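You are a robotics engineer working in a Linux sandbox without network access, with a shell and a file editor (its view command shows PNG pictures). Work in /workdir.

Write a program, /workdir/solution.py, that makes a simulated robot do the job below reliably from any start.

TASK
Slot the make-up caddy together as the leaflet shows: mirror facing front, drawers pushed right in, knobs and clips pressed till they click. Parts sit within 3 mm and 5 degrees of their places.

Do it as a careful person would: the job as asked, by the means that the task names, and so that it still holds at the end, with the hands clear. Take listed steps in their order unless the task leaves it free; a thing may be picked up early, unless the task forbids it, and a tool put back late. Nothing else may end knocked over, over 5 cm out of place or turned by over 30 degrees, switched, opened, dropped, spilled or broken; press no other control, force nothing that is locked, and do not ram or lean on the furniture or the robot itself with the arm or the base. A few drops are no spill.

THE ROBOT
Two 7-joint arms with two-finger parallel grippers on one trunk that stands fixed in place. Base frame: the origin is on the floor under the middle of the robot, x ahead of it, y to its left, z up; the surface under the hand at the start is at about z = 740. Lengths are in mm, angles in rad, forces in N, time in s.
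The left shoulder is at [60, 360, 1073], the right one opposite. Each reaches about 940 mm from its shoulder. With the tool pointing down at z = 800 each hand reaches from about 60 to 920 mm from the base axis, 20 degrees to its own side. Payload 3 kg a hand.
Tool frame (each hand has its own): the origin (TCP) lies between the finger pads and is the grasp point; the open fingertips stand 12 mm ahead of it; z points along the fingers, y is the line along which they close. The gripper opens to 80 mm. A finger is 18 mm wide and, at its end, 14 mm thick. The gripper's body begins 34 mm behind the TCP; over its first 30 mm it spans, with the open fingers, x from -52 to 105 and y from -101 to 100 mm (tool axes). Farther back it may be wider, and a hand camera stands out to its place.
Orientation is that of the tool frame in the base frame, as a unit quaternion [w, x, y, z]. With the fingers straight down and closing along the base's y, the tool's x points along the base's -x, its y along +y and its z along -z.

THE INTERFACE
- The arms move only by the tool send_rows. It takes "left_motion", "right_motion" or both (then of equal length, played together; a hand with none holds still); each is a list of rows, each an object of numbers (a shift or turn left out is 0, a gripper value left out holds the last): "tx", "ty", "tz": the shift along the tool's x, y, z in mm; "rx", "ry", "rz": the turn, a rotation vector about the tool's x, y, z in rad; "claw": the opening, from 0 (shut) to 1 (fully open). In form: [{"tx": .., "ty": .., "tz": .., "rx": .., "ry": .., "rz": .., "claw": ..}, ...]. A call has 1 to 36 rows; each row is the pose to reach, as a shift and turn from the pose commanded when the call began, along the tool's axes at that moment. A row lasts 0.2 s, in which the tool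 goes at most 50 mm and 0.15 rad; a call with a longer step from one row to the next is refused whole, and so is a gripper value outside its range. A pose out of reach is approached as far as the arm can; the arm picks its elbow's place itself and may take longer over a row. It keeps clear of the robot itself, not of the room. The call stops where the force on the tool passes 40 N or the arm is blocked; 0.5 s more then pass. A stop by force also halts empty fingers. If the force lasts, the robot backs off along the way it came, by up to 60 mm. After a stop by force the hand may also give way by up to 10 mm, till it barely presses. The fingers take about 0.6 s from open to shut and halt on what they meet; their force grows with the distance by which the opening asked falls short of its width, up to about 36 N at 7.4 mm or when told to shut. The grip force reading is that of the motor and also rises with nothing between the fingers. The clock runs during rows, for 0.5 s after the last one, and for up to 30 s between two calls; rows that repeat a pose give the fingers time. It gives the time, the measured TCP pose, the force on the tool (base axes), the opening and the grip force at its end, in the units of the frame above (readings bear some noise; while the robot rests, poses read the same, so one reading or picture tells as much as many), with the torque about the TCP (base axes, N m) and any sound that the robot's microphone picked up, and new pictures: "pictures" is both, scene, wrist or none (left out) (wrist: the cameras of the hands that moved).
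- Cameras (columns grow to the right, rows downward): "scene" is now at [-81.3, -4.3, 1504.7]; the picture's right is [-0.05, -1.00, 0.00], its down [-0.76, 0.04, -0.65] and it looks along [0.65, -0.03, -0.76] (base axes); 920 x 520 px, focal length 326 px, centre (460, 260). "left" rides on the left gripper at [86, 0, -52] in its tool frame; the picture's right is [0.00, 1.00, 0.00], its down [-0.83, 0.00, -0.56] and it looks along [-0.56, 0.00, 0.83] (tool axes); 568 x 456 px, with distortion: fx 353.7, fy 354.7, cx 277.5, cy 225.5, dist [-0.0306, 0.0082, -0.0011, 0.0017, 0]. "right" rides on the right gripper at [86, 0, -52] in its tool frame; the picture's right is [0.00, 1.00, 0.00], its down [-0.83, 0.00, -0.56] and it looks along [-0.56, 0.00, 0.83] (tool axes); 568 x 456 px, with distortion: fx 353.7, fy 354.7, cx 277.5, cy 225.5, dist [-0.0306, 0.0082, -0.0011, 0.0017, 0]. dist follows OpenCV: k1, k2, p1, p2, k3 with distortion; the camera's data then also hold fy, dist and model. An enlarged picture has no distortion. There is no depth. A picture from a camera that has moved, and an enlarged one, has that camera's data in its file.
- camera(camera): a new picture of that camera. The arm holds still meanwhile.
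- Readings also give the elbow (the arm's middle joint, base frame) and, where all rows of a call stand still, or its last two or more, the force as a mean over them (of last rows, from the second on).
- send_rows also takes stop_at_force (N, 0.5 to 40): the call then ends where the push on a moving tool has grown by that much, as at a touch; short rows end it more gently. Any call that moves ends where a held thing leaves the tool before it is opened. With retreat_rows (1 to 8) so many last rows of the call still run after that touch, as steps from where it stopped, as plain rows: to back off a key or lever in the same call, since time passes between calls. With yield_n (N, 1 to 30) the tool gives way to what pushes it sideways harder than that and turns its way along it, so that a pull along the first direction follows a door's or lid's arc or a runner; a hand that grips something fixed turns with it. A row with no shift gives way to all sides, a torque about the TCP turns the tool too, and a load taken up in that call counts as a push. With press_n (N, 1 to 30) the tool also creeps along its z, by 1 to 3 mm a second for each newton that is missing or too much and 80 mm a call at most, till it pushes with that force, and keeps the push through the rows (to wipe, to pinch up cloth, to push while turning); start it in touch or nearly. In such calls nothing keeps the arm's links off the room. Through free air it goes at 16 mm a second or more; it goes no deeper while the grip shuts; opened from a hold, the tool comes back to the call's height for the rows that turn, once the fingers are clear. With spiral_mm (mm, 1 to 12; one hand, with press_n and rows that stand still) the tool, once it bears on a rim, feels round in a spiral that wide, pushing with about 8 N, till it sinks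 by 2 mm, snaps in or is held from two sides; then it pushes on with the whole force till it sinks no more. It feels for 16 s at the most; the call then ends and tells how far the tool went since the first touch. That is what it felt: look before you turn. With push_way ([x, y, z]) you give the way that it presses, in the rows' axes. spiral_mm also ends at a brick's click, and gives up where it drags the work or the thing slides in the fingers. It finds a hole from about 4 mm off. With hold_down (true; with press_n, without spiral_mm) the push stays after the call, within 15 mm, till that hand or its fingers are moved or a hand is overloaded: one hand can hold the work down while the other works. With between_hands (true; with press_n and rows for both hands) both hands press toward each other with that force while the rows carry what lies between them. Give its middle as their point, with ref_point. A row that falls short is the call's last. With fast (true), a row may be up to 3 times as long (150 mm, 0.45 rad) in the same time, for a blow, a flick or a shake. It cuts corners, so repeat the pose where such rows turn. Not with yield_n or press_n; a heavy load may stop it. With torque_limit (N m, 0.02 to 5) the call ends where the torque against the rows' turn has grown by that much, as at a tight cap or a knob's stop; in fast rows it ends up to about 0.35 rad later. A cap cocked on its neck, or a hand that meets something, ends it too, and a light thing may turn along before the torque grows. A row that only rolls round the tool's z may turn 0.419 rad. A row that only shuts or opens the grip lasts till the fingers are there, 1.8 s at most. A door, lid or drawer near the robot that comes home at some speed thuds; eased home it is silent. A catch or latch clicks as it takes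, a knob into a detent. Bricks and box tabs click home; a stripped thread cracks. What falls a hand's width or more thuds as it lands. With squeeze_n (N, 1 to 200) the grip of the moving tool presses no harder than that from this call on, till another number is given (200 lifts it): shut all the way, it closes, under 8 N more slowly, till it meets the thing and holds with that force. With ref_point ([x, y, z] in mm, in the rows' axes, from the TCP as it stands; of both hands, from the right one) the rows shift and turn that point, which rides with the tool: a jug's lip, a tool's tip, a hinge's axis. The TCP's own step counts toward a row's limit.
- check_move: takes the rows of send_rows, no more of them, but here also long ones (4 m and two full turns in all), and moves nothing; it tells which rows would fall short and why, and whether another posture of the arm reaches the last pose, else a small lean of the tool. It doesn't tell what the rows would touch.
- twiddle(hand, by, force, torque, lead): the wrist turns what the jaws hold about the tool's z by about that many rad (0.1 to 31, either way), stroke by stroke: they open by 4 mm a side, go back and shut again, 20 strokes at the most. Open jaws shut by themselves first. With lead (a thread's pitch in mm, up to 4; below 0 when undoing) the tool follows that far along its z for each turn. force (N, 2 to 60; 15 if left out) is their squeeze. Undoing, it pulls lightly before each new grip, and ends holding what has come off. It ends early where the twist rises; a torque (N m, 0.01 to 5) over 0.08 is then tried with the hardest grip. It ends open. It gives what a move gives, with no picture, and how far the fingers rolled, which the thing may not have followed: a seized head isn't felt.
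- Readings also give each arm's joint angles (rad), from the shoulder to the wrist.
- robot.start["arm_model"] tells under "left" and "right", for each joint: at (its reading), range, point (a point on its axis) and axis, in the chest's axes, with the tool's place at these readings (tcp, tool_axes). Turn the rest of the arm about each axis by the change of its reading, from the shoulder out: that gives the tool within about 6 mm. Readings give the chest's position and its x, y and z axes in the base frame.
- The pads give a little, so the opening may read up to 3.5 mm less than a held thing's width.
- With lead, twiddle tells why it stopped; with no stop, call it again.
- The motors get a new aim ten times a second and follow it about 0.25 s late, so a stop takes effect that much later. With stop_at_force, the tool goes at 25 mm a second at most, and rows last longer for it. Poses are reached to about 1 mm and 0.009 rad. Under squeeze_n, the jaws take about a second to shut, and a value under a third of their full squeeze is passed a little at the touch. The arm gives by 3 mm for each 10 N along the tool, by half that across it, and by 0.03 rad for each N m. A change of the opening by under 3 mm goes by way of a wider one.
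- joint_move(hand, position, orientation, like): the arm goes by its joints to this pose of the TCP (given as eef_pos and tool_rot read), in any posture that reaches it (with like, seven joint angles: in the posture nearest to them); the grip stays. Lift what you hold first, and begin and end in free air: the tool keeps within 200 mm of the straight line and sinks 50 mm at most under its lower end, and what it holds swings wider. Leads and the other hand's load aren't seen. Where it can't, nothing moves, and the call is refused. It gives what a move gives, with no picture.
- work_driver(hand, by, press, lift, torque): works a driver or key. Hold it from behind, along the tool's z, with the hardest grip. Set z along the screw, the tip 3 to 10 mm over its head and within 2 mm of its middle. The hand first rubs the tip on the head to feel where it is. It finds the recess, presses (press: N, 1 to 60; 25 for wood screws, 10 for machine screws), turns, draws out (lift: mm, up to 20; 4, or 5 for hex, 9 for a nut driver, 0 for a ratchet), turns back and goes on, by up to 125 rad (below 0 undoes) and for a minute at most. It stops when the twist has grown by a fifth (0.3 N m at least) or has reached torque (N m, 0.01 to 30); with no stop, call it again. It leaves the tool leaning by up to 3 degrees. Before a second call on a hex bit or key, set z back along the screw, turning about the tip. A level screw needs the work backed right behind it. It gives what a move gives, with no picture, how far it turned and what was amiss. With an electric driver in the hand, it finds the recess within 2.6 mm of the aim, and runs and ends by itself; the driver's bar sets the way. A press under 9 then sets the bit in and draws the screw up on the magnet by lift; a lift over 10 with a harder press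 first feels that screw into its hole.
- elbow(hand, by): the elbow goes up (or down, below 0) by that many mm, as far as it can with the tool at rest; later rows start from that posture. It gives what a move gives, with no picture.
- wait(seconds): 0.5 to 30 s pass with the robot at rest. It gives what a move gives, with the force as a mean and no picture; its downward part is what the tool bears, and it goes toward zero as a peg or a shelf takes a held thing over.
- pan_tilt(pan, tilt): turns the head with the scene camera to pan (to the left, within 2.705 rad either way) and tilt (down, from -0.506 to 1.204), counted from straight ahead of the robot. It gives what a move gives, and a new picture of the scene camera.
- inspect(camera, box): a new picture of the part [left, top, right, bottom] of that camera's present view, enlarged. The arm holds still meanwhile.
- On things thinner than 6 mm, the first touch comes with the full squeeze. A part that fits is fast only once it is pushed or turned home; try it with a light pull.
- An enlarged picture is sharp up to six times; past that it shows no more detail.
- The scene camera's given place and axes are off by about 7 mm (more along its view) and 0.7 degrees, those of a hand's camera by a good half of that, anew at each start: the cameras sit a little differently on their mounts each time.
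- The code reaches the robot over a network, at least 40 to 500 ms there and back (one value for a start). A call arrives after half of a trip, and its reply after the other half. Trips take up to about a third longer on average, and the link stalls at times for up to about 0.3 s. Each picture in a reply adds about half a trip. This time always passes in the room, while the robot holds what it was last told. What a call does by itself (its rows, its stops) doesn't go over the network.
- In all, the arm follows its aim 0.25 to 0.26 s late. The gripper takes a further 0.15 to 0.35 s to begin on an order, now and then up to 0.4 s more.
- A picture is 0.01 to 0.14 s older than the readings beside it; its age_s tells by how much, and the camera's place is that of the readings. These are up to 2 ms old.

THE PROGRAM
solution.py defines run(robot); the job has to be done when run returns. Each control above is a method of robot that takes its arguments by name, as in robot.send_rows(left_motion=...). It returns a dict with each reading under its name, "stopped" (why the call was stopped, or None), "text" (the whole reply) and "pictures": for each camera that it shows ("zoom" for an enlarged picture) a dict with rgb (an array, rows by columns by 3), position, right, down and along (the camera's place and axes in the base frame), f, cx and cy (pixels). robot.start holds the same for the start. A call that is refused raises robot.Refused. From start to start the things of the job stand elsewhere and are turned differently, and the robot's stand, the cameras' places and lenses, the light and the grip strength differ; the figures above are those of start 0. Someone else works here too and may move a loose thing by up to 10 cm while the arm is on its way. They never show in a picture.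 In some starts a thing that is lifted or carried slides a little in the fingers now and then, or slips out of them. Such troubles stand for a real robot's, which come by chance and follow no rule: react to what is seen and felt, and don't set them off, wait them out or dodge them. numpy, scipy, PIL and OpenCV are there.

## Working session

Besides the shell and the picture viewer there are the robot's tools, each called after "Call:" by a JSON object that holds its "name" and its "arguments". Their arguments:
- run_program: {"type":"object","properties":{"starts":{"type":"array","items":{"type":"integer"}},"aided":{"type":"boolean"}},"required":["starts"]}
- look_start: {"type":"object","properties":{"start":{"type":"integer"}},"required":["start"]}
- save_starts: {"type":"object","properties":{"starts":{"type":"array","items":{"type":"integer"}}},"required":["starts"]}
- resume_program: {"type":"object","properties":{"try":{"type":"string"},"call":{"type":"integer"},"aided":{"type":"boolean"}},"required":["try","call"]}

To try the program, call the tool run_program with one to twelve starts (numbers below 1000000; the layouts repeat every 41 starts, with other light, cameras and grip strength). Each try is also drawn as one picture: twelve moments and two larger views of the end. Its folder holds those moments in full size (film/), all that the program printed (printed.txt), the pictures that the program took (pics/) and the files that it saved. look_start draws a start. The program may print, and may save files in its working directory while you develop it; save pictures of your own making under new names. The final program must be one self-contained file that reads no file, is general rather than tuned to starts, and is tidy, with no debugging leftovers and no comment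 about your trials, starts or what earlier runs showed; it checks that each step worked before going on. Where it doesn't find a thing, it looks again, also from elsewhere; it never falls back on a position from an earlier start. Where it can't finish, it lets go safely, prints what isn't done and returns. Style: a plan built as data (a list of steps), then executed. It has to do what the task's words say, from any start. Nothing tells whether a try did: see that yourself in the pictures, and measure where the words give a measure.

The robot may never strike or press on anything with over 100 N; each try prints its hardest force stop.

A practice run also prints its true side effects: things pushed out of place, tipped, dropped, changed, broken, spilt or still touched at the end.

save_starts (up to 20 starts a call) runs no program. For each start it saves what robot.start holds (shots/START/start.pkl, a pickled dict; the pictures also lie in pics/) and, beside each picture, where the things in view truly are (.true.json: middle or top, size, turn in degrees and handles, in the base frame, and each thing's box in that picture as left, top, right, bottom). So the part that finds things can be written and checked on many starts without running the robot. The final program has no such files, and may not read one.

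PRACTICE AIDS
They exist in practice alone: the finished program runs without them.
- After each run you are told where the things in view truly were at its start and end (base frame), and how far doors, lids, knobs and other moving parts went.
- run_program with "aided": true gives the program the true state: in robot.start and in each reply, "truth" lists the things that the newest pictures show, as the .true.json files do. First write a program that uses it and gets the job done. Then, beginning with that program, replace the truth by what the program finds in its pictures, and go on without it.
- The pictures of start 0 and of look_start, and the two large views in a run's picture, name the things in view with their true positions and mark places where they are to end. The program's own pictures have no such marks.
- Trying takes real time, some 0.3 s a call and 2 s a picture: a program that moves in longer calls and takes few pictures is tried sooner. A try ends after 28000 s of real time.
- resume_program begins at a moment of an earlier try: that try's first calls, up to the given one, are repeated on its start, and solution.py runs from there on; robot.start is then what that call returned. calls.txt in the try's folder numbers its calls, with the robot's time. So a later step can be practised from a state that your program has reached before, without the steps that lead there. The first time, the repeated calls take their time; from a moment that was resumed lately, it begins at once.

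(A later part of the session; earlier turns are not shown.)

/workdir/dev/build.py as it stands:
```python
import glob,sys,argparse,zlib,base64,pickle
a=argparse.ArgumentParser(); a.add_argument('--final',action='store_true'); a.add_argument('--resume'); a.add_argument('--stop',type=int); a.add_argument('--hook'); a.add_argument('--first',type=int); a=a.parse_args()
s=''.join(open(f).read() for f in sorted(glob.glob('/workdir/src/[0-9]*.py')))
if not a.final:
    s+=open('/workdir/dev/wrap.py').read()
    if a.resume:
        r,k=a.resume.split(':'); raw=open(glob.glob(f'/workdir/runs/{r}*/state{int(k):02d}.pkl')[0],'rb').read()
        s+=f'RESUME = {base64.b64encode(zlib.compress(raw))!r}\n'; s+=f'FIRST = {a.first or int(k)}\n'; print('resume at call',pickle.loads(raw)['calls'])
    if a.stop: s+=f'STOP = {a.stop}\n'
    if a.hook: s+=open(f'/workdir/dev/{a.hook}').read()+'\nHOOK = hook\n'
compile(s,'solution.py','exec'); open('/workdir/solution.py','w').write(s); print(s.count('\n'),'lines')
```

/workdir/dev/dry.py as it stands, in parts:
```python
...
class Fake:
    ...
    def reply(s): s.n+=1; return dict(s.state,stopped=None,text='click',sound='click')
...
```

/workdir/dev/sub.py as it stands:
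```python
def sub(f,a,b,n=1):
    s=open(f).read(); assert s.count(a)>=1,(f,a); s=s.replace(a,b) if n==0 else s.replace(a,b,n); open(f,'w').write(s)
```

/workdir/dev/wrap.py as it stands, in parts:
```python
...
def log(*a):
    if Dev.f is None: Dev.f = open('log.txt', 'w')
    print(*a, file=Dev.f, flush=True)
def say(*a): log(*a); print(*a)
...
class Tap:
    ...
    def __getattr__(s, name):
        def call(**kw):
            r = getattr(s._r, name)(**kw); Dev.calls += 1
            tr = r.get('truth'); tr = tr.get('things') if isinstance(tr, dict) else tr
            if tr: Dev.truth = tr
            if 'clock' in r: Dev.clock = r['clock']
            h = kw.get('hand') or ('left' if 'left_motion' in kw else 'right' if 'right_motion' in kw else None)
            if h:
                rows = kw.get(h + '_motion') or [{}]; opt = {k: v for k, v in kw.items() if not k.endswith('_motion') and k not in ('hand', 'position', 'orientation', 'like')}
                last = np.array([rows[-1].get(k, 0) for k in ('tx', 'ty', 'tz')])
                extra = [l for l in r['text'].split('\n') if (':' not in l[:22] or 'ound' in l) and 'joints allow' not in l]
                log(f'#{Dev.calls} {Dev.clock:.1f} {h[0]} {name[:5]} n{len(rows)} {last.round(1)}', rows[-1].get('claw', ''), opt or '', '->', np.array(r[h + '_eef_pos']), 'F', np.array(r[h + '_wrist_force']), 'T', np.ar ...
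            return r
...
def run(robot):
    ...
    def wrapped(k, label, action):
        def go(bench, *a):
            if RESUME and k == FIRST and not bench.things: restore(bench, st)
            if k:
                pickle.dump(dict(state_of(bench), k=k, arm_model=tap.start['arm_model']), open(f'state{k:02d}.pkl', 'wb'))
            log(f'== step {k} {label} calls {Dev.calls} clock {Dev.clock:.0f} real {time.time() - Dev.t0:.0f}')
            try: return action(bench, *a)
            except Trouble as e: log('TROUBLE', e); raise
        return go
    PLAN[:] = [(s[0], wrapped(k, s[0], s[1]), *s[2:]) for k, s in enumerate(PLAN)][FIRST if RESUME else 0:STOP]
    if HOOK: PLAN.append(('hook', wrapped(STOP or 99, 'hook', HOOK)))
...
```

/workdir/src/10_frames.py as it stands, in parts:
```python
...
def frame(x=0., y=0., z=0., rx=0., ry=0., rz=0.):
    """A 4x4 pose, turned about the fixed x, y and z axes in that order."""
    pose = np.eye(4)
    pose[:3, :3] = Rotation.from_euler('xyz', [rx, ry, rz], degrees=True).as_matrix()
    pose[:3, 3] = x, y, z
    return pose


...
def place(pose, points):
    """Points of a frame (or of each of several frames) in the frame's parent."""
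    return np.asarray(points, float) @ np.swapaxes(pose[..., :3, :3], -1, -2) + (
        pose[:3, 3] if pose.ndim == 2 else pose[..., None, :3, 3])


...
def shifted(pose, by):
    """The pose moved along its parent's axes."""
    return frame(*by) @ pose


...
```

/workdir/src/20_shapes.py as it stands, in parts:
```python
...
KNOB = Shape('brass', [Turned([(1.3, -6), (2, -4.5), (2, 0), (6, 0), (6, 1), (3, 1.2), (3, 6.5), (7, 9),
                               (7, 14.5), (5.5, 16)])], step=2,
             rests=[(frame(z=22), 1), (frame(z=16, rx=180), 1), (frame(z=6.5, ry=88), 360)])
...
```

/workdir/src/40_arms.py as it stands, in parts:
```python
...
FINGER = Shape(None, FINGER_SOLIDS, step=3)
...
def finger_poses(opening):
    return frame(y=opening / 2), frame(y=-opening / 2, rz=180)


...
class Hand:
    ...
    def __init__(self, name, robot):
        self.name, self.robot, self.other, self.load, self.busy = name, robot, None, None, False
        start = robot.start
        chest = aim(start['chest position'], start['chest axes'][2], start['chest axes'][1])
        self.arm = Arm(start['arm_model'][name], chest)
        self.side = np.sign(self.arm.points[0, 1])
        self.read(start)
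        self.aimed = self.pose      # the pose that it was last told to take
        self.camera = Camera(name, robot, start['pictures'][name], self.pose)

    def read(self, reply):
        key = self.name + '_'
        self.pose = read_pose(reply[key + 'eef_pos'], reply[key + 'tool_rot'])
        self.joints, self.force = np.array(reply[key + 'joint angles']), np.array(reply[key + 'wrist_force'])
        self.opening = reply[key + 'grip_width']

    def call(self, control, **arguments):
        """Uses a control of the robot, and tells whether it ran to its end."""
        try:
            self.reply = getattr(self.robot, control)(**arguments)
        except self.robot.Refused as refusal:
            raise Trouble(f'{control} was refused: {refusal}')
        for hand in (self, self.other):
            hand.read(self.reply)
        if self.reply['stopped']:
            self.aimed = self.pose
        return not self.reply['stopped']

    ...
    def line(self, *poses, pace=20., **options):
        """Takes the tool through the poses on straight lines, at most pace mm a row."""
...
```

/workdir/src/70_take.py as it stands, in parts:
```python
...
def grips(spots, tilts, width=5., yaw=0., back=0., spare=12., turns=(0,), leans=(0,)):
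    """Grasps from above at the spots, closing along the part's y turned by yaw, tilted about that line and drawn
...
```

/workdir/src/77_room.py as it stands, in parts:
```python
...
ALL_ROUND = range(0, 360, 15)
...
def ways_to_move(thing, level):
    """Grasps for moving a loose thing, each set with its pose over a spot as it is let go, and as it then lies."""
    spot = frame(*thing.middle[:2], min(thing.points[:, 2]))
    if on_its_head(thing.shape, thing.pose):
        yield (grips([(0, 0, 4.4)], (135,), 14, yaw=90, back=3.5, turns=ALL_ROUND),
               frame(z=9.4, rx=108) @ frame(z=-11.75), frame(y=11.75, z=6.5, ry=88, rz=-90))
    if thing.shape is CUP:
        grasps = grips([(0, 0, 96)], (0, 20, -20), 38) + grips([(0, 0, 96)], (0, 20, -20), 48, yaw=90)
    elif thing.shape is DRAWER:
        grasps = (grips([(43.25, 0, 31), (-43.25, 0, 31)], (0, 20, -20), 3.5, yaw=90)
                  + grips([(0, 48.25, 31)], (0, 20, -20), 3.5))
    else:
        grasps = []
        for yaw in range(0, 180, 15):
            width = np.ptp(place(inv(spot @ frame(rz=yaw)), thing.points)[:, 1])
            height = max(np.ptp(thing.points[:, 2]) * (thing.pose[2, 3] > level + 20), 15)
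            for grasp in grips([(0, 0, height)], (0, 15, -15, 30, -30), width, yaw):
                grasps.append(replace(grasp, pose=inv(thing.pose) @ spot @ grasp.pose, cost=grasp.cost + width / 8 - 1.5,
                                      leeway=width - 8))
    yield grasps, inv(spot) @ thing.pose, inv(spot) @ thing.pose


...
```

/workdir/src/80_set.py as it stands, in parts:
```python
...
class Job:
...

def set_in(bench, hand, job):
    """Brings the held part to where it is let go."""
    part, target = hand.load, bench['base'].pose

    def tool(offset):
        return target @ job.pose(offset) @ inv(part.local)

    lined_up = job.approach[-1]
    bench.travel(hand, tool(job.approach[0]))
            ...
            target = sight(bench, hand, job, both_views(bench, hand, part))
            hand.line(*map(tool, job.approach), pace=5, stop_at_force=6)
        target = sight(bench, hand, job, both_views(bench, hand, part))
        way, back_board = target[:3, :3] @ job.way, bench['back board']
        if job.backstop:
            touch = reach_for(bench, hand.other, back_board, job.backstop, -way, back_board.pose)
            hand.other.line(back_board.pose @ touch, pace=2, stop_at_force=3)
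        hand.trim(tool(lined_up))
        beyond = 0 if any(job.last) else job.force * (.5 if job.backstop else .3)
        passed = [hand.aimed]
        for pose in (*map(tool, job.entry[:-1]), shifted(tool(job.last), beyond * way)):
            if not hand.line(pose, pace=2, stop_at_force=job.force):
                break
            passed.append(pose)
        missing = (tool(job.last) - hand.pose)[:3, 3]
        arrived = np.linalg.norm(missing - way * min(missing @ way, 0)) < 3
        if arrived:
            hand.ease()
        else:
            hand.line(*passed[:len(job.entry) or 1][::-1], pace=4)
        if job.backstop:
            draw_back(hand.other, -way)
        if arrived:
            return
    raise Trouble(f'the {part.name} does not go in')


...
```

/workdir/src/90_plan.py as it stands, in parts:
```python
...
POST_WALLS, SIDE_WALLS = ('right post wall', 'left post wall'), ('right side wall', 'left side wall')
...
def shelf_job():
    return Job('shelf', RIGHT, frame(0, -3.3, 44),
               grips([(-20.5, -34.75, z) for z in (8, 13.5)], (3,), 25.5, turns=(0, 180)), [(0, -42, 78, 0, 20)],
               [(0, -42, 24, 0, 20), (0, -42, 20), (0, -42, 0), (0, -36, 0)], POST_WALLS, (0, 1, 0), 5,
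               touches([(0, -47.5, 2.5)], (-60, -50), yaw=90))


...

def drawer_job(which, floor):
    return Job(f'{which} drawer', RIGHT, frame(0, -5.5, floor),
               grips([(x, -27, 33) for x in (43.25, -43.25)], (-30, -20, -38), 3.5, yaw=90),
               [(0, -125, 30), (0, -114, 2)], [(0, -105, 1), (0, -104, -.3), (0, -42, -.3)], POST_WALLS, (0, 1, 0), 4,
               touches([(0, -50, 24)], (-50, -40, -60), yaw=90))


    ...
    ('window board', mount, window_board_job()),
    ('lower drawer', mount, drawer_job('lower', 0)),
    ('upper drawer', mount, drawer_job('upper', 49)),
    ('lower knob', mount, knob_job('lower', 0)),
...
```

```bash
cd /workdir; python - <<'E'
exec(open('dev/sub.py').read())
f='src/80_set.py'
sub(f,'''def set_in(bench, hand, job):''','''def feed(hand, goal, way, force):
    """Takes a part along its way to the goal. Where it rubs, the hand goes on from where the part has led it.
    Tells whether it got there."""
    for _ in range(4):
        before = hand.pose
        ran = hand.line(goal, pace=2, stop_at_force=force)
        missing = (goal - hand.pose)[:3, 3] @ way
        if ran or missing < 2 or (hand.pose - before)[:3, 3] @ way < 2:
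            break
        goal = shifted(hand.pose, missing * way)
    return ran or missing < 2


def set_in(bench, hand, job):''')
sub(f,'''        beyond = 0 if any(job.last) else job.force * (.5 if job.backstop else .3)
        passed = [hand.aimed]
        for pose in (*map(tool, job.entry[:-1]), shifted(tool(job.last), beyond * way)):
            if not hand.line(pose, pace=2, stop_at_force=job.force):
                break
            passed.append(pose)
        missing''','''        beyond = 0 if any(job.last) else job.force * (.5 if job.backstop else .3)
        passed = [hand.aimed]
        for pose in map(tool, job.entry[:-1]):
            if not hand.line(pose, pace=2, stop_at_force=job.force):
                break
            passed.append(pose)
        else:
            if not hand.line(shifted(tool(job.last), beyond * way), pace=2, stop_at_force=job.force):
                missing = (tool(job.last) - hand.pose)[:3, 3] @ way
                if missing > 2:
                    feed(hand, shifted(hand.pose, (missing + beyond) * way), way, job.force)
        missing''')
f='src/90_plan.py'
sub(f,"(0, -42, 20), (0, -42, 0), (0, -36, 0)], POST_WALLS, (0, 1, 0), 5,","(0, -42, 20), (0, -42, .7), (0, -36, .7)], POST_WALLS, (0, 1, 0), 8,")
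sub(f,"""def drawer_job(which, floor):""","""def drawer_job(which, floor, headroom):
    lift = headroom / 2""")
sub(f,"[(0, -125, 30), (0, -114, 2)], [(0, -105, 1), (0, -104, -.3), (0, -42, -.3)], POST_WALLS, (0, 1, 0), 4,","[(0, -125, 30), (0, -114, lift)], [(0, -42, lift)], POST_WALLS, (0, 1, 0), 8,")
sub(f,"drawer_job('upper', 49)","drawer_job('upper', 49, 3)")
sub(f,"drawer_job('lower', 0)","drawer_job('lower', 0, 1.8)")
f='dev/wrap.py'
sub(f,"""                extra = [l for l in r['text'].split('\\n') if (':' not in l[:22] or 'ound' in l) and 'joints allow' not in l]""",
"""                extra = [l for l in r['text'].split('\\n') if (':' not in l[:22] or 'ound' in l) and 'joints allow' not in l and l != r['stopped']] + [f'{k}={v}' for k, v in r.items() if not k.startswith(('left_', 'right_', 'chest', 'head')) and k not in ('clock', 'text', 'stopped', 'pictures', 'truth')]""")
sub(f,"('STOP ' + r['stopped'])","('STOP ' + r['stopped'].replace('the force on the tool changed by as much as was asked', 'force').split('; the commanded')[0])")
E
python dev/build.py --resume 017_start0:14
```

```text
resume at call 441
2039 lines
```

Call:
{"name": "resume_program", "arguments": {"try": "017_start0", "call": 441, "aided": true}}

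```text
start 0: the program ran to its end; ended at 1242 s after 149 calls; force stops 0; side effects: none; picture: runs/019_start0/film.png
truly, at the start (base frame, mm): caddy base middle [478.0, -66.0, 746.0], turned -143.0 degrees; sloping side wall middle [578.0, 238.0, 792.0], turned -90.0 degrees; left post wall middle [578.0, 151.0, 830.0], turned -90.0 degrees; sloping side wall middle [578.0, 196.0, 792.0], turned -90.0 degrees; right post wall middle [578.0, 115.0, 830.0], turned -90.0 degrees; pocket front middle [701.0, 240.0, 772.0], turned 90.0 degrees; pocket divider middle [746.0, 240.0, 782.0], turned 90.0 degrees; pocket front middle [701.0, 144.0, 772.0], turned -90.0 degrees; pocket divider middle [746.0, 144.0, 782.0], turned -90.0 degrees; arched mirror middle [790.0, 192.0, 783.0], turned -90.0 degrees; long back board middle [793.0, -75.0, 788.0], turned -90.0 degrees; drawer shelf middle [726.0, -290.0, 758.0], turned -90.0 degrees; window board middle [724.0, -427.0, 758.0], turned -90.0 degrees; small drawer middle [583.0, -301.0, 759.0], turned -99.0 degrees; small drawer middle [555.0, -442.0, 759.0], turned -67.0 degrees; brush cup middle [702.0, 384.0, 790.0], turned 4.0 degrees
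truly, at the end (base frame, mm): caddy base middle [488.0, -44.0, 746.0], turned 0.0 degrees; sloping side wall middle [374.0, -43.0, 790.0], turned 0.0 degrees; left post wall middle [442.0, -43.0, 828.0], turned 0.0 degrees; sloping side wall middle [601.0, -44.0, 790.0], turned 0.0 degrees; right post wall middle [534.0, -43.0, 828.0], turned 0.0 degrees; pocket front middle [400.0, -89.0, 770.0], turned 179.0 degrees; pocket divider middle [400.0, -43.0, 780.0], turned 179.0 degrees; pocket front middle [575.0, -90.0, 770.0], turned 0.0 degrees; pocket divider middle [575.0, -44.0, 780.0], turned 0.0 degrees; arched mirror middle [790.0, 192.0, 783.0], turned -90.0 degrees; long back board middle [488.0, 4.0, 794.0], turned 180.0 degrees; drawer shelf middle [488.0, -47.0, 798.0], turned 0.0 degrees; window board middle [488.0, -51.0, 843.0], turned 0.0 degrees; small drawer middle [487.0, -49.0, 820.0], turned 0.0 degrees; small drawer middle [488.0, -49.0, 771.0], turned 0.0 degrees; brush cup middle [408.0, 182.0, 790.0], turned 2.0 degrees
window board: 0.9 mm and 0.2 degrees from its place
lower drawer: 41.3 mm and 0.2 degrees from its place
lower drawer: 0.8 mm and 0.2 degrees from its place
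upper drawer: 42.5 mm and 0.4 degrees from its place
upper drawer: 1.9 mm and 1.0 degrees from its place
lower knob: 0.7 mm and 0.6 degrees from its place
Stopped: there is no room to grip the upper knob.
Not done: upper knob; mirror; right clip; left clip; cup.
```

```bash
cd /workdir; sed -n '/== step 15/,$p' runs/019_start0/log.txt | cut -c1-200 | grep -v "send_ n1 \|joint n1" | head -230
```

```text
== step 15 lower drawer calls 472 clock 982 real 76
  grasp 0.2s -1.9 right lower drawer [-43.25 -27.    33.  ] z [ 0.    0.5  -0.87] x [0.   0.87 0.5 ] turn 0 lean 0
  grasp 0.1s -1.8 right upper drawer [-43.25 -27.    33.  ] z [ 0.    0.5  -0.87] x [0.   0.87 0.5 ] turn 0 lean 0
  grasp 0.1s -1.8 right lower drawer [-43.25 -27.    33.  ] z [ 0.    0.5  -0.87] x [0.   0.87 0.5 ] turn 0 lean 0
#473 987.3 r send_ n3 [  0.6   0.4 -24.3]   -> [ 486.4 -107.7  945.1] F [ 0.6 -0.2  0.4] T [0.03 0.   0.  ] w 80.1  right joints allow a turn about the tool's z of=[4.538, -1.047]
#475 996.0 r send_ n7 [-56.   -0.8  97. ]   -> [ 481.  -427.1  833.1] F [-1.1  0.1  0. ] T [ 0.02  0.   -0.02] w 80.1  right joints allow a turn about the tool's z of=[1.222, -4.363]
  f006 0.3s | lower drawer [-0.47  0.58  0.18 -0.06 -0.41 -0.05] sup 0.98 n 475
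#479 1000.9 r send_ n4 [-0.4 -0.9 48. ]   -> [ 503.7 -417.6  790.3] F [-0.6  0.4 -0.2] T [-0.01 -0.03  0.02] w 16.1  right joints allow a turn about the tool's z of=[2.443, -5.061]
#480 1003.1 r send_ n7 [ 0.  0. 22.]  {'stop_at_force': 8} -> [ 514.1 -413.2  772.2] F [ 0.3  0.2 -0.4] T [-0.03 -0.02 -0.01] w 16.1  right joints allow a turn about the tool's z of=[2.443, -5.061]
#482 1006.8 r send_ n8 [ 14.2   0.3 -24.2]  {'stop_at_force': 12} -> [ 513.3 -413.5  800.4] F [ 0.5 -0.3 -0.6] T [0.03 0.05 0.01] w 3.6  right joints allow a turn about the tool's z of=[2.443, -5.061]
#483 1008.9 r send_ n6 [ 50.1   1.3 -86.3]   -> [ 512.1 -412.5  899.7] F [ 0.2 -0.2 -0.9] T [ 0.03  0.   -0.05] w 3.6  right joints allow a turn about the tool's z of=[0.698, -4.887]
#485 1012.5 r send_ n6 [-42.7  -0.1  74.1]   -> [ 443.  -219.3  812.9] F [ 0.  -0.1 -0.3] T [-0.05 -0.02 -0.02] w 3.6  right joints allow a turn about the tool's z of=[1.396, -4.363]
  f007 1.7s | lower drawer [ 0.04 -0.02 -0.99  0.12 -0.35  0.12] sup 0.89 n 686 | base [ 0.31  0.27  0.23  0.02  0.02 -0.06] sup 0.87 n 1486
  sight: mates off [-0.09  0.04  0.19] in hand [ 0.02 -0.04 -1.03  0.14 -0.31  0.13]
#489 1022.0 r send_ n9 [-4.5  0.2 31.4]  {'stop_at_force': 6} -> [ 443.5 -206.7  784.3] F [ 0.4  0.6 -0.3] T [0.   0.04 0.  ] w 3.6  right joints allow a turn about the tool's z of=[1.396, -4.189]
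  f008 1.7s | lower drawer [ 0.01  0.04 -0.09 -0.17  0.27 -0.14] sup 0.90 n 628 | base [-0.12  0.01  0.08 -0.02  0.03 -0.03] sup 0.86 n 1280
  sight: mates off [-0.03  0.09  0.1 ] in hand [ 0.04  0.02 -1.2  -0.03  0.01 -0.02]
#492 1026.2 r send_ n2 [ 0.1 -0.3  0.1]   -> [ 443.4 -206.8  785.8] F [-0.1 -0.5 -0.8] T [0.   0.02 0.  ] w 3.6  right joints allow a turn about the tool's z of=[1.396, -4.189]
#493 1027.4 r send_ n2 [-0.1 -0.4  0.4]   -> [ 442.3 -206.7  784. ] F [ 0.9 -0.1 -0.9] T [ 0.02 -0.01  0.03] w 3.6  right joints allow a turn about the tool's z of=[1.396, -4.189]
#494 1028.5 r send_ n2 [ 0.3  0.2 -0.4]   -> [ 442.6 -206.8  785.1] F [-0.1 -0.5 -0.5] T [0.   0.04 0.04] w 3.6  right joints allow a turn about the tool's z of=[1.396, -4.189]
#495 1036.5 r send_ n36 [60.6  0.  35. ]  {'stop_at_force': 8} -> [ 443.2 -136.1  784.6] F [0.4 0.1 0.5] T [0.03 0.01 0.04] w 3.6  right joints allow a turn about the tool's z of=[1.396, -6.283]
#496 1037.6 r send_ n2 [1.7 0.  1. ]  {'stop_at_force': 8} -> [ 443.3 -133.9  784.8] F [ 0.   0.8 -0.4] T [ 0.04 -0.01 -0.01] w 3.6  right joints allow a turn about the tool's z of=[1.396, -6.283]
#497 1038.8 r send_ n2 [0.5 0.3 0.4]   -> [ 443.1 -134.1  785.2] F [ 1.2 -0.2 -1.5] T [-0.02  0.03 -0.01] w 3.6  right joints allow a turn about the tool's z of=[1.396, -6.283]
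#499 1042.1 r send_ n6 [  0.   0. -25.]   -> [ 442.5 -146.3  805.5] F [-0.7 -0.2 -0.1] T [ 0.01 -0.02  0.  ] w 15.5  right joints allow a turn about the tool's z of=[1.222, -4.363]
#500 1043.6 r send_ n4 [ -0.   0. -45.]   -> [ 442.6 -168.2  843.8] F [0.  0.4 0.3] T [-0.01  0.01  0.02] w 15.5  right joints allow a turn about the tool's z of=[1.222, -4.363]
  f009 1.3s | base [ 0.09  0.29 -0.04  0.15 -0.02 -0.12] sup 0.78 n 1945
  f010 0.7s | lower drawer [-0.03  0.37 -1.27  0.15  0.15  0.09] sup 0.95 n 416 | base [ 0.06  0.09  0.05 -0.02  0.01  0.07] sup 0.88 n 1527
  PLACED lower drawer [ -0.   -41.25   0.12   0.16  -0.02  -0.05] [41.3   0.17]
  grasp 0.1s -0.7 right lower drawer [ -0.   -59.96  32.36] z [ 0.    0.77 -0.64] x [0.   0.64 0.77] turn 0 lean 0
#506 1053.9 r send_ n6 [ 0.  0. 40.]   -> [ 484.9 -179.   783.5] F [-0.5  0.6 -0.4] T [ 0.   -0.02 -0.04] w 0.0  right joints allow a turn about the tool's z of=[1.571, -4.014]
#507 1060.6 r send_ n30 [36.3 -0.  43.5]  {'stop_at_force': 8} -> [ 486.5 -122.7  784.2] F [ 0.8 -0.9 -0.1] T [-0.03  0.04 -0.02] w 0.0  right joints allow a turn about the tool's z of=[1.571, -4.014]
#508 1062.2 r send_ n4 [-6.4  0.1 -7.7]   -> [ 485.4 -132.1  784.6] F [ 0.2  0.2 -0.9] T [-0.04  0.03 -0.01] w 0.0  right joints allow a turn about the tool's z of=[1.571, -4.014]
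#509 1063.8 r send_ n4 [  0.  -0. -60.]   -> [ 486.3 -178.3  823.5] F [-0.6  0.6  0. ] T [ 0.02 -0.01  0.01] w 0.0  right joints allow a turn about the tool's z of=[1.571, -4.014]
  f011 1.8s | base [-0.21  7.91 -0.09 -0.12  0.03 -0.08] sup 0.87 n 2220
  f012 0.7s | lower drawer [ 0.6   0.51  0.2   0.01  0.06 -0.  ] sup 0.96 n 160 | base [-0.02  0.09 -0.01 -0.01  0.01 -0.  ] sup 0.86 n 2060
  PLACED lower drawer [ 0.59  0.43  0.33  0.18  0.03 -0.05] [0.78 0.19]
== step 16 upper drawer calls 512 clock 1065 real 173
  grasp 0.1s -1.5 right upper drawer [ 43.25 -27.    33.  ] z [ 0.    0.34 -0.94] x [-0.   -0.94 -0.34] turn 0 lean 0
  grasp 0.1s -1.5 right upper drawer [ 43.25 -27.    33.  ] z [ 0.    0.34 -0.94] x [-0.   -0.94 -0.34] turn 0 lean 0
#513 1071.0 r send_ n5 [ 59.6  -0.4 -49.2]   -> [ 485.7 -177.7  900.2] F [-0.3 -0.2 -0.8] T [ 0.03 -0.02  0.  ] w 79.8  right joints allow a turn about the tool's z of=[1.396, -4.189]
#515 1075.0 r send_ n4 [14.2 -0.  38.5]   -> [ 524.9 -336.3  837.4] F [ 0.2  0.9 -0.2] T [ 0.04  0.02 -0.02] w 79.8  right joints allow a turn about the tool's z of=[2.967, -5.061]
  f013 0.3s | upper drawer [-0.65  0.24  0.14  0.3   0.09 -0.04] sup 0.89 n 472
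#519 1079.9 r send_ n4 [ 0.6 -0.  47.8]   -> [ 541.  -338.1  793. ] F [ 0.9 -0.1 -0.4] T [0.05 0.01 0.01] w 15.6  right joints allow a turn about the tool's z of=[3.316, -5.411]
#520 1082.0 r send_ n7 [-0. -0. 22.]  {'stop_at_force': 8} -> [ 549.3 -340.1  772.8] F [ 0.8 -0.6  0.7] T [0.   0.01 0.  ] w 15.6  right joints allow a turn about the tool's z of=[3.316, -5.236]
#522 1085.8 r send_ n9 [ -9.6   0.1 -26.3]  {'stop_at_force': 12} -> [ 549.  -340.3  800.4] F [ 0.9 -0.4 -0.6] T [0.   0.03 0.01] w 3.4  right joints allow a turn about the tool's z of=[4.538, -6.283]
#524 1091.8 r send_ n6 [-33.8  -0.3 -93.3]   -> [ 547.6 -340.8  899.9] F [ 0.3 -0.5 -0.9] T [0.01 0.07 0.02] w 3.4  right joints allow a turn about the tool's z of=[2.793, -4.189]
#526 1096.9 r send_ n3 [12.2  0.  33.8]   -> [ 528.1 -209.7  863.8] F [ 0.2  0.5 -0.2] T [-0.01 -0.03  0.  ] w 3.4  right joints allow a turn about the tool's z of=[4.014, -1.745]
  f014 2.3s | upper drawer [ 0.41 -0.14 -0.41  0.06  0.28  0.08] sup 0.97 n 514 | base [ 0.13 -0.07  0.02 -0.01 -0.03 -0.06] sup 0.86 n 2415
  sight: mates off [ 0.2  -0.04  0.24] in hand [ 0.34 -0.16 -0.4   0.06  0.27  0.09]
#530 1107.5 r send_ n9 [-0.9  0.  30.7]  {'stop_at_force': 6} -> [ 528.7 -199.1  835.3] F [-1.4  0.2 -0.6] T [-0.02 -0.05 -0.02] w 3.4  right joints allow a turn about the tool's z of=[4.189, -1.745]
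  f015 1.8s | upper drawer [-0.03 -0.07  0.01  0.04 -0.03 -0.09] sup 0.96 n 494 | base [-0.3  -0.18 -0.18  0.01  0.01  0.13] sup 0.88 n 2292
  sight: mates off [ 0.17 -0.11  0.29] in hand [ 0.32 -0.23 -0.38  0.1   0.24  0.  ]
#533 1112.1 r send_ n2 [0.3 0.1 0.1]   -> [ 528.8 -199.   835.4] F [-0.8 -0.8 -1.2] T [-0.01 -0.02 -0.03] w 3.4  right joints allow a turn about the tool's z of=[4.189, -1.745]
#534 1120.2 r send_ n36 [-63.9  -0.   23.6]  {'stop_at_force': 8} -> [ 528.5 -131.2  834.7] F [-0.4 -0.1 -0.2] T [-0.02 -0.03  0.  ] w 3.4  right joints allow a turn about the tool's z of=[4.014, -3.1
#535 1121.5 r send_ n3 [-3.7 -0.   1.3]  {'stop_at_force': 8} -> [ 528.6 -127.6  834.8] F [ 0.6  0.2 -0.2] T [ 0.   -0.01 -0.03] w 3.4  right joints allow a turn about the tool's z of=[4.014, -3.142]
#536 1122.7 r send_ n2 [0.7 0.6 0.2]   -> [ 528.6 -127.6  834.9] F [-1.   0.8  0. ] T [ 0.01 -0.03  0.01] w 3.4  right joints allow a turn about the tool's z of=[4.014, -3.142]
#538 1126.0 r send_ n6 [  0.  -0. -25.]   -> [ 527.5 -136.9  858.1] F [-0.9  0.  -0.7] T [-0.03 -0.01  0.02] w 15.8  right joints allow a turn about the tool's z of=[4.014, -1.92]
#539 1127.5 r send_ n4 [  0.  -0. -45.]   -> [ 527.4 -151.8  901. ] F [-0.1  0.3 -0.6] T [-0.01  0.03  0.  ] w 15.8  right joints allow a turn about the tool's z of=[3.84, -1.92]
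  f016 1.9s | base [-0.11 -0.02 -0.25  0.08  0.02 -0.01] sup 0.85 n 3847
  f017 1.1s | upper drawer [ 0.    0.43 -0.74  0.08  0.38  0.15] sup 0.86 n 596 | base [-0.01  0.13  0.07 -0.01 -0.   -0.01] sup 0.90 n 3253
  PLACED upper drawer [ -0.48 -42.49   0.47   0.11   0.21   0.29] [42.53  0.37]
  grasp 0.2s -1.8 right upper drawer [ -0.   -61.26  30.5 ] z [ 0.    0.87 -0.5 ] x [-0.   -0.5  -0.87] turn 0 lean 0
#545 1139.5 r send_ n5 [ 0. -0. 40.]   -> [ 485.9 -174.   831.1] F [-0.4 -0.7 -0.5] T [0.04 0.   0.  ] w 0.1  right joints allow a turn about the tool's z of=[4.712, -0.873]
#546 1146.2 r send_ n30 [-28.8  -0.3  50.2]  {'stop_at_force': 8} -> [ 485.8 -115.8  831.5] F [ 0.  -1.5  0.9] T [-0.01  0.    0.02] w 0.1  right joints allow a turn about the tool's z of=[4.712, -0.8
#547 1147.8 r send_ n4 [ 4.7  0.2 -8.6]   -> [ 485.8 -125.8  831.4] F [-0.2  0.2 -0.3] T [-0.03  0.   -0.02] w 0.1  right joints allow a turn about the tool's z of=[4.712, -0.873]
#548 1149.3 r send_ n4 [ -0.   0. -60.]   -> [ 485.3 -178.4  860.9] F [ 0.1  0.3 -0.9] T [0.02 0.01 0.03] w 0.1  right joints allow a turn about the tool's z of=[4.712, -0.873]
  f018 1.8s | base [ 0.13  6.61  0.07 -0.02 -0.02  0.12] sup 0.90 n 3171
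  f019 0.9s | upper drawer [-1.04 -0.12  0.75  0.87 -0.09 -0.09] sup 0.91 n 175 | base [ 0.05  0.09  0.01 -0.   -0.   -0.01] sup 0.91 n 2998
  PLACED upper drawer [-1.54  0.06  1.22  0.98  0.12  0.2 ] [1.95 1.01]
== step 17 lower knob calls 551 clock 1151 real 274
  grasp 0.2s -inf right lower knob None
  grasp 0.5s -0.9 right upper knob [ 0.    3.44 18.91] z [-0.   -0.57 -0.82] x [ 0.    0.82 -0.57] turn 150 lean 0
  grasp 0.6s -0.9 right lower knob [ 0.    3.44 18.91] z [-0.   -0.57 -0.82] x [ 0.    0.82 -0.57] turn 150 lean 0
  f020 0.2s | lower knob [-1.33  0.3   0.37  0.1  -0.46 -0.06] sup 0.91 n 94
#557 1167.3 r send_ n4 [ 0.3  1.5 47.4]   -> [ 738.4 -114.1  800.6] F [-0.1  0.6  0.1] T [ 0.02 -0.05  0.02] w 25.7  right joints allow a turn about the tool's z of=[3.84, -3.316]
#558 1169.5 r send_ n7 [ 0.  0. 22.]  {'stop_at_force': 8} -> [ 744.8 -102.9  781.2] F [ 1.2 -0.7  0. ] T [0.01 0.01 0.  ] w 25.7  right joints allow a turn about the tool's z of=[3.84, -3.316]
#560 1173.3 r send_ n8 [-16.1  -0.1 -22.9]  {'stop_at_force': 12} -> [ 745.4 -103.7  808.9] F [-0.3  0.1 -0.9] T [ 0.03  0.01 -0.01] w 12.7  right joints allow a turn about the tool's z of=[3.84, -3.3
#561 1175.6 r send_ n6 [-52.2  -1.1 -74.6]   -> [ 744.8 -103.8  900.1] F [-0.3  0.8  0.5] T [-0.03 -0.03 -0.02] w 12.7  right joints allow a turn about the tool's z of=[3.665, -3.316]
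#563 1183.3 r send_ n8 [-103.6   -0.1   72.6]   -> [ 486.6 -160.3  774. ] F [-0.6  0.7  0.3] T [ 0.01 -0.05 -0.01] w 12.7  right joints allow a turn about the tool's z of=[1.745, -3.84]
  f021 1.8s | lower knob [ 0.36 -0.05  0.06  0.03 -4.37 -0.02] sup 0.69 n 137 | base [ 0.25  0.09  0.29 -0.09  0.02  0.04] sup 0.88 n 1721
  sight: mates off [ 0.65 -0.01  0.37] in hand [ 0.47 -0.06 -0.01  0.04 -5.14 -0.02]
#567 1193.6 r send_ n10 [15.2  1.  21. ]  {'stop_at_force': 6} -> [ 487.5 -134.3  773.8] F [0.6 0.3 0.2] T [-0.01  0.    0.  ] w 12.7  right joints allow a turn about the tool's z of=[1.745, -3.84]
  f022 1.8s | lower knob [-0.01 -0.07 -0.05  0.17  1.92 -0.1 ] sup 0.74 n 141 | base [-0.21 -0.    0.01 -0.03  0.06 -0.05] sup 0.88 n 1731
  sight: mates off [ 0.64 -0.04  0.77] in hand [ 0.38 -0.15  0.    0.23 -2.96 -0.15]
  grasp 0.1s -4.3 left back board [ 0.   12.46 26.86] z [-0.   -0.77 -0.64] x [-0.   -0.64  0.77] turn 0 lean 0
#570 1198.6 l send_ n3 [ -8.   -0.  -21.2]   -> [ 628.8 -109.5  944.1] F [0.6 0.2 0.2] T [-0.03  0.01 -0.02] w 79.6  left joints allow a turn about the tool's z of=[1.222, -4.712]
#572 1207.2 l send_ n11 [-143.5    0.1  118.4]   -> [486.9  55.8 803. ] F [ 0.1 -1.   0.2] T [ 0.01 -0.02 -0.03] w 79.6  left joints allow a turn about the tool's z of=[4.014, -1.571]
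#574 1210.9 l send_ n6 [ 0.  0. 40.]   -> [487.4  25.2 778.2] F [ 0.2  0.  -0.4] T [0.   0.01 0.04] w 0.0  left joints allow a turn about the tool's z of=[4.014, -1.571]
#575 1213.1 l send_ n7 [7.7 0.  9.2]  {'stop_at_force': 3} -> [486.9  14.5 778.6] F [-0.3  0.7  0.6] T [ 0.01 -0.02  0.02] w 0.0  left joints allow a turn about the tool's z of=[4.014, -1.571]
#576 1214.5 r send_ n3 [ 0.5 -0.2 -0.2]   -> [ 487.4 -134.1  774. ] F [0.  0.3 1.3] T [-0.02 -0.03  0.01] w 12.7  right joints allow a turn about the tool's z of=[1.745, -3.84]
#577 1217.8 r send_ n13 [12.7 -0.1 20.3]  {'stop_at_force': 20} -> [ 488.2 -118.2  773.9] F [ -1.2 -15.8  -2.8] T [-0.16  0.02  0.05] w 12.7  right joints allow a turn about the tool's z of=[1.745, -3
#578 1219.7 r send_ n6 [-4.6  1.2 -6.5]   -> [ 488.3 -120.8  773.8] F [-1.4 -7.3 -1.3] T [-0.07  0.02  0.07] w 12.7  right joints allow a turn about the tool's z of=[1.745, -3.84]
#579 1221.5 l send_ n5 [ -9.4  -1.2 -11.5]   -> [487.7  27.8 778.7] F [0.2 0.3 0.1] T [ 0.   -0.03  0.01] w 0.0  left joints allow a turn about the tool's z of=[4.014, -1.571]
#580 1223.2 l send_ n5 [  0.   0. -60.]   -> [488.7  73.8 817. ] F [ 0.1 -0.4  0.3] T [-0.01  0.    0.03] w 0.0  left joints allow a turn about the tool's z of=[4.014, -1.571]
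#582 1226.7 r send_ n7 [  0.   0. -25.]   -> [ 488.2 -139.2  787.8] F [-0.2  1.  -0.2] T [-0.03  0.    0.  ] w 25.5  right joints allow a turn about the tool's z of=[1.571, -3.84]
#583 1228.3 r send_ n4 [  0.   0. -45.]   -> [ 487.6 -176.9  811.4] F [ 0.1 -0.9 -0.6] T [0.02 0.   0.01] w 25.5  right joints allow a turn about the tool's z of=[1.571, -4.014]
#585 1232.9 l send_ n8 [ 99.7  -1.3 -80.7]   -> [489.   73.4 947.1] F [ 0.5  0.9 -0.3] T [0.01 0.   0.  ] w 0.0  left joints allow a turn about the tool's z of=[4.363, -1.222]
#587 1239.7 l send_ n3 [ 8.1 -0.  21.6]   -> [ 629.8 -100.9  922.3] F [-0.6 -0.2  0. ] T [-0.03 -0.01 -0.01] w 0.0  left joints allow a turn about the tool's z of=[1.222, -4.712]
  f023 1.8s | base [ 0.95  2.37 -0.   -0.02 -0.05 -0.12] sup 0.83 n 2348
  f024 0.8s | lower knob [-0.81 -2.05 -0.06  0.73  0.03  0.59] sup 0.86 n 134 | base [ 0.03  0.06 -0.01 -0.   -0.01 -0.01] sup 0.85 n 2240
  PLACED lower knob [ 0.64  0.17 -0.08  0.22 -0.02  0.51] [0.71 0.55]
== step 18 upper knob calls 590 clock 1241 real 405
  grasp 0.2s -inf right upper knob None
  grasp 0.2s -inf right upper knob None
  grasp 0.1s -inf left upper knob None
  grasp 0.6s -3.5 right upper knob [0.01 0.   1.01] z [-0. -0.  1.] x [0.96 0.26 0.  ] turn 0 lean 0
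  grasp 0.4s -5.3 right upper knob [0.01 0.   1.01] z [-0.25  0.07  0.97] x [ 0.93 -0.24  0.26] turn 0 lean 0
  grasp 0.5s -5.4 right upper knob [0.01 0.   1.01] z [-0.18 -0.18  0.97] x [0.68 0.69 0.26] turn 0 lean 0
  grasp 0.4s -5.3 right upper knob [0.01 0.   1.01] z [-0.19  0.18  0.97] x [-0.69  0.68 -0.26] turn 0 lean 0
  grasp 0.3s -5.4 right upper knob [0.01 0.   1.01] z [ 0.07 -0.25  0.97] x [-0.26  0.93  0.26] turn 0 lean 0
  grasp 0.3s -5.3 right upper knob [0.01 0.   1.01] z [-0.07  0.25  0.97] x [-0.26  0.93 -0.26] turn 0 lean 0
  grasp 0.3s -5.5 right upper knob [0.01 0.   1.01] z [ 0.13 -0.22  0.97] x [-0.49  0.83  0.26] turn 0 lean 0
  grasp 0.3s -5.4 right upper knob [0.01 0.   1.01] z [0.06 0.25 0.97] x [ 0.24  0.93 -0.26] turn 0 lean 0
  grasp 0.3s -5.7 right upper knob [0.01 0.   1.01] z [0.13 0.22 0.97] x [ 0.48  0.84 -0.26] turn 0 lean 0
  grasp 0.8s -3.5 right upper knob [0.01 0.   1.01] z [-0. -0.  1.] x [0.96 0.26 0.  ] turn 0 lean 0
  grasp 0.4s -inf right upper knob None
  grasp 0.4s -inf right upper knob None
  grasp 0.4s -inf right upper knob None
  grasp 0.4s -inf right upper knob None
TROUBLE there is no room to grip the upper knob
end clock 1241 real 412 calls 590
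wall rack None [577.77 175.44 739.88   0.     0.    -0.02]
right post wall base [48.35 -0.09  0.03  0.05  0.22 90.29]
left post wall base [-48.82  -0.43   0.23  -0.12   0.2   90.3 ]
right side wall base [113.46   0.21  -0.02   0.07   0.26  90.35]
left side wall base [-113.35   -0.76    0.18   -0.37   -0.17   89.96]
pocket rack None [745.78 192.4  739.88   0.     0.    -0.02]
right pocket front base [ 87.46 -45.86   0.02   0.44   0.37   0.66]
left pocket front base [ -87.98  -46.11    0.06   -0.04    0.16 -179.86]
right divider base [87.9   0.29  0.01  0.03 -0.09 -0.25]
left divider base [-87.51  -0.59   0.17  -0.08   0.05 179.71]
mirror pocket rack [ 44.   0.   6.  -0.  -0. -90.]
back rack None [770.7  -74.61 739.88   0.     0.    -0.02]
back board base [ 0.07 46.58  0.08 -0.31 -0.06  0.17]
stand None [ 725.62 -358.6   739.88    0.      0.     -0.02]
base None [487.6  -43.21 751.79  -0.18  -0.01  -0.42]
lower drawer base [ 0.57 -5.51  0.84  0.08 -0.04  0.09]
upper drawer base [-1.54 -5.44 50.22  0.98  0.12  0.2 ]
cup None [409.67 183.56 739.72   0.27  -0.75   3.27]
shelf base [ 0.2 -3.4 44.2  0.   0.  -0. ]
window board base [-0.31 -7.79 89.25 -0.04  0.11  0.12]
left clip None [ 605.48 -219.73  739.86    0.25    0.18  149.43]
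right clip None [410.41 300.23 739.94   0.2   -0.21 -14.19]
lower knob base [  0.64 -55.33  18.42  90.22   0.38   0.41]
upper knob None [ 410.69 -380.    755.83  179.99    0.57    0.13]
```

```bash
cd /workdir; grep "^#57[6-8]\|^#58[01]" runs/019_start0/log.txt; grep -i -c "click" runs/019_start0/log.txt; ls runs/019_start0/pics | tail -3; cat > dev/crop.py <<'E'
import sys,cv2
f,x0,y0,x1,y1=sys.argv[1],*map(int,sys.argv[2:6]); im=cv2.imread(f)[y0:y1,x0:x1]; k=900/max(im.shape[:2]); cv2.imwrite('/workdir/pics/crop.png',cv2.resize(im,None,fx=k,fy=k,interpolation=cv2.INTER_CUBIC))
E
```

```text
#576 1214.5 r send_ n3 [ 0.5 -0.2 -0.2]   -> [ 487.4 -134.1  774. ] F [0.  0.3 1.3] T [-0.02 -0.03  0.01] w 12.7  right joints allow a turn about the tool's z of=[1.745, -3.84]
#577 1217.8 r send_ n13 [12.7 -0.1 20.3]  {'stop_at_force': 20} -> [ 488.2 -118.2  773.9] F [ -1.2 -15.8  -2.8] T [-0.16  0.02  0.05] w 12.7  right joints allow a turn about the tool's z of=[1.745, -3.84] heard=snap
#578 1219.7 r send_ n6 [-4.6  1.2 -6.5]   -> [ 488.3 -120.8  773.8] F [-1.4 -7.3 -1.3] T [-0.07  0.02  0.07] w 12.7  right joints allow a turn about the tool's z of=[1.745, -3.84]
#580 1223.2 l send_ n5 [  0.   0. -60.]   -> [488.7  73.8 817. ] F [ 0.1 -0.4  0.3] T [-0.01  0.    0.03] w 0.0  left joints allow a turn about the tool's z of=[4.014, -1.571]
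#581 1224.6 r send_ n1 [0 0 0] 0.325  -> [ 488.  -117.9  773.8] F [-0.2 -0.1  0.2] T [0.01 0.05 0.02] w 25.5  right joints allow a turn about the tool's z of=[1.745, -3.84]
0
647_zoom.png
648_zoom.json
648_zoom.png
```

View /workdir/runs/019_start0/f024.jpg

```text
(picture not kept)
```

```bash
cd /workdir; python - <<'E'
exec(open('dev/sub.py').read())
f='src/40_arms.py'
sub(f,"        self.aimed = self.pose      # the pose that it was last told to take\n","        self.aimed = self.pose      # the pose that it was last told to take\n        self.heard = ''\n")
sub(f,"        if self.reply['stopped']:\n            self.aimed = self.pose\n","        self.heard += str(self.reply.get('heard') or '')\n        if self.reply['stopped']:\n            self.aimed = self.pose\n")
f='src/77_room.py'
sub(f,"""        yield (grips([(0, 0, 4.4)], (135,), 14, yaw=90, back=3.5, turns=ALL_ROUND),
               frame(z=9.4, rx=108) @ frame(z=-11.75), frame(y=11.75, z=6.5, ry=88, rz=-90))""",
"""        yield (grips([(0, 0, .5)], (145, 135, 157), 12, yaw=90, back=8, turns=ALL_ROUND),
               frame(z=8, rx=108) @ frame(z=-14.5), frame(y=14.5, z=6.5, ry=88, rz=-90))""")
f='dev/wrap.py'
sub(f,"('left_', 'right_', 'chest', 'head')","('left', 'right', 'chest', 'head')")
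sub(f,"except Trouble as e: log('TROUBLE', e); raise","""except Trouble as e:
                say('TROUBLE', e)
                if bench.left.load or bench.right.load: raise""")
E
python - <<'E'
exec(open('/workdir/dev/lib.py').read())
g=grips([(0, 0, .5)], (145,), 12, yaw=90, back=8)[0]
P=frame(z=16,rx=180); print((P@g.pose)[:3]); Q=frame(z=8, rx=108) @ frame(z=-14.5); print((Q@g.pose)[:3], place(Q,KNOB.skin)[:,2].min())
for X in (P,Q): print(min(place(X@g.pose@f,FINGER.skin)[:,2].min() for f in finger_poses(12)))
E
python dev/build.py --resume 017_start0:14
```

```text
[[ 0.   -1.   -0.    0.  ]
 [-0.82 -0.    0.57 -4.59]
 [-0.57  0.   -0.82 22.05]]
[[ 0.   -1.   -0.    0.  ]
 [-0.8  -0.   -0.6  18.13]
 [ 0.6   0.   -0.8  18.72]] 1.3426043859339245
8.781933204737758
5.5208057421478
resume at call 441
2043 lines
```

Call:
{"name": "resume_program", "arguments": {"try": "017_start0", "call": 441, "aided": true}}

```text
start 0: the program ran to its end; ended at 1273 s after 165 calls; force stops 0; side effects: kit knob is still touched; picture: runs/020_start0/film.png
truly, at the start (base frame, mm): caddy base middle [478.0, -66.0, 746.0], turned -143.0 degrees; sloping side wall middle [578.0, 238.0, 792.0], turned -90.0 degrees; left post wall middle [578.0, 151.0, 830.0], turned -90.0 degrees; sloping side wall middle [578.0, 196.0, 792.0], turned -90.0 degrees; right post wall middle [578.0, 115.0, 830.0], turned -90.0 degrees; pocket front middle [701.0, 240.0, 772.0], turned 90.0 degrees; pocket divider middle [746.0, 240.0, 782.0], turned 90.0 degrees; pocket front middle [701.0, 144.0, 772.0], turned -90.0 degrees; pocket divider middle [746.0, 144.0, 782.0], turned -90.0 degrees; arched mirror middle [790.0, 192.0, 783.0], turned -90.0 degrees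; long back board middle [793.0, -75.0, 788.0], turned -90.0 degrees; drawer shelf middle [726.0, -290.0, 758.0], turned -90.0 degrees; window board middle [724.0, -427.0, 758.0], turned -90.0 degrees; small drawer middle [583.0, -301.0, 759.0], turned -99.0 degrees; small drawer middle [555.0, -442.0, 759.0], turned -67.0 degrees; brush cup middle [702.0, 384.0, 790.0], turned 4.0 degrees
truly, at the end (base frame, mm): caddy base middle [488.0, -45.0, 746.0], turned -1.0 degrees; sloping side wall middle [374.0, -43.0, 790.0], turned 0.0 degrees; left post wall middle [442.0, -44.0, 828.0], turned 0.0 degrees; sloping side wall middle [601.0, -45.0, 790.0], turned 0.0 degrees; right post wall middle [534.0, -45.0, 828.0], turned 0.0 degrees; pocket front middle [400.0, -90.0, 770.0], turned 179.0 degrees; pocket divider middle [400.0, -44.0, 780.0], turned 179.0 degrees; pocket front middle [575.0, -91.0, 770.0], turned 0.0 degrees; pocket divider middle [575.0, -45.0, 780.0], turned 0.0 degrees; arched mirror middle [790.0, 192.0, 783.0], turned -90.0 degrees; long back board middle [488.0, 3.0, 794.0], turned 179.0 degrees; drawer shelf middle [488.0, -48.0, 798.0], turned 0.0 degrees; window board middle [488.0, -52.0, 843.0], turned 0.0 degrees; small drawer middle [488.0, -50.0, 820.0], turned 0.0 degrees; small drawer middle [487.0, -50.0, 771.0], turned 0.0 degrees; brush cup middle [408.0, 182.0, 790.0], turned 2.0 degrees
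window board: 0.7 mm and 0.2 degrees from its place
lower drawer: 42.4 mm and 0.1 degrees from its place
lower drawer: 0.6 mm and 0.2 degrees from its place
upper drawer: 41.6 mm and 0.3 degrees from its place
upper drawer: 1.6 mm and 0.6 degrees from its place
lower knob: 0.6 mm and 0.3 degrees from its place
TROUBLE joint_move was refused: it found no way there; nothing moved
Stopped: joint_move was refused: it found no way there; nothing moved.
Not done: upper knob; mirror; right clip; left clip; cup.
```

```bash
cd /workdir; sed -n '/== step 18/,$p' runs/020_start0/log.txt | cut -c1-200 | grep -v "send_ n1 .*w [2-8][0-9]\.\|joint n1" | sed 's/ T \[[^]]*\]//' | head -230
```

```text
== step 18 upper knob calls 596 clock 1248 real 475
  grasp 0.2s -inf right upper knob None
  grasp 0.5s -3.4 right upper knob [ 0.    3.13 -6.86] z [-0.   -0.39  0.92] x [-0.   -0.92 -0.39] turn 225 lean 0
  grasp 0.2s -1.2 right upper knob [ 0.    3.13 -6.86] z [-0.   -0.39  0.92] x [0.   0.92 0.39] turn 255 lean 0
  grasp 0.5s -5.1 right upper knob [ 0.    8.22 16.66] z [-0.   -0.91 -0.41] x [-0.   -0.41  0.91] turn 90 lean 0
  grasp 0.2s -1.2 right upper knob [ 0.    3.13 -6.86] z [-0.   -0.39  0.92] x [0.   0.92 0.39] turn 255 lean 0
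  f025 0.2s | upper knob [-0.72  0.26 -0.68 -0.87  3.16  0.14] sup 0.90 n 106
#601 1264.5 r send_ n4 [ 1.6 -0.5 48.8]   -> [ 422.2 -376.7  781.6] F [-0.1  0.3  0.7] w 24.0  
#602 1266.7 r send_ n7 [ 0. -0. 22.]  {'stop_at_force': 8} -> [ 413.4 -378.   761.4] F [0.1 0.5 0.7] w 24.0  
#603 1268.0 r send_ n1 [0 0 0] 0.0  -> [ 413.4 -378.   761.6] F [ 0.7 -0.5  1.3] w 10.6  
#604 1270.4 r send_ n8 [-12.4   0.  -25.1]  {'stop_at_force': 12} -> [ 413.3 -378.8  790.3] F [-0.1  0.3  0.7] w 10.5  
#605 1272.6 r send_ n7 [-48.9   0.1 -98.7]   -> [ 413.3 -378.6  899.9] F [0.4 0.4 0.5] w 10.5  
TROUBLE joint_move was refused: it found no way there; nothing moved
end clock 1273 real 498 calls 605
wall rack None [577.77 175.44 739.88   0.     0.    -0.02]
right post wall base [48.39 -0.05  0.01 -0.05  0.3  90.25]
left post wall base [-48.95  -0.58   0.12  -0.16   0.48  90.25]
right side wall base [113.46   0.21  -0.02   0.07   0.26  90.35]
left side wall base [-113.35   -0.76    0.18   -0.37   -0.17   89.96]
pocket rack None [745.78 192.4  739.88   0.     0.    -0.02]
right pocket front base [ 87.46 -45.86   0.02   0.44   0.37   0.66]
left pocket front base [ -87.98  -46.11    0.06   -0.04    0.16 -179.86]
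right divider base [87.9   0.29  0.01  0.03 -0.09 -0.25]
left divider base [-87.51  -0.59   0.17  -0.08   0.05 179.71]
mirror pocket rack [ 44.   0.   6.  -0.  -0. -90.]
back rack None [770.7  -74.61 739.88   0.     0.    -0.02]
back board base [ 0.07 46.58  0.08 -0.31 -0.06  0.17]
stand None [ 725.62 -358.6   739.88    0.      0.     -0.02]
base None [487.61 -44.18 751.46   0.02  -0.06  -0.59]
lower drawer base [ 0.01 -5.53  1.1  -0.09  0.24 -0.07]
upper drawer base [-1.54 -5.43 49.22 -0.2   0.03 -0.57]
cup None [409.67 183.56 739.72   0.27  -0.75   3.27]
shelf base [ 0.2 -3.4 44.2 -0.   0.   0. ]
window board base [ 0.63 -7.17 89.37 -0.14  0.07  0.05]
left clip None [ 605.48 -219.73  739.86    0.25    0.18  149.43]
right clip None [410.41 300.23 739.94   0.2   -0.21 -14.19]
lower knob base [ -0.48 -55.09  18.38  89.78  -0.12  -0.06]
upper knob right [ -0.2    0.     7.54 -18.04  18.04 -88.68]
```

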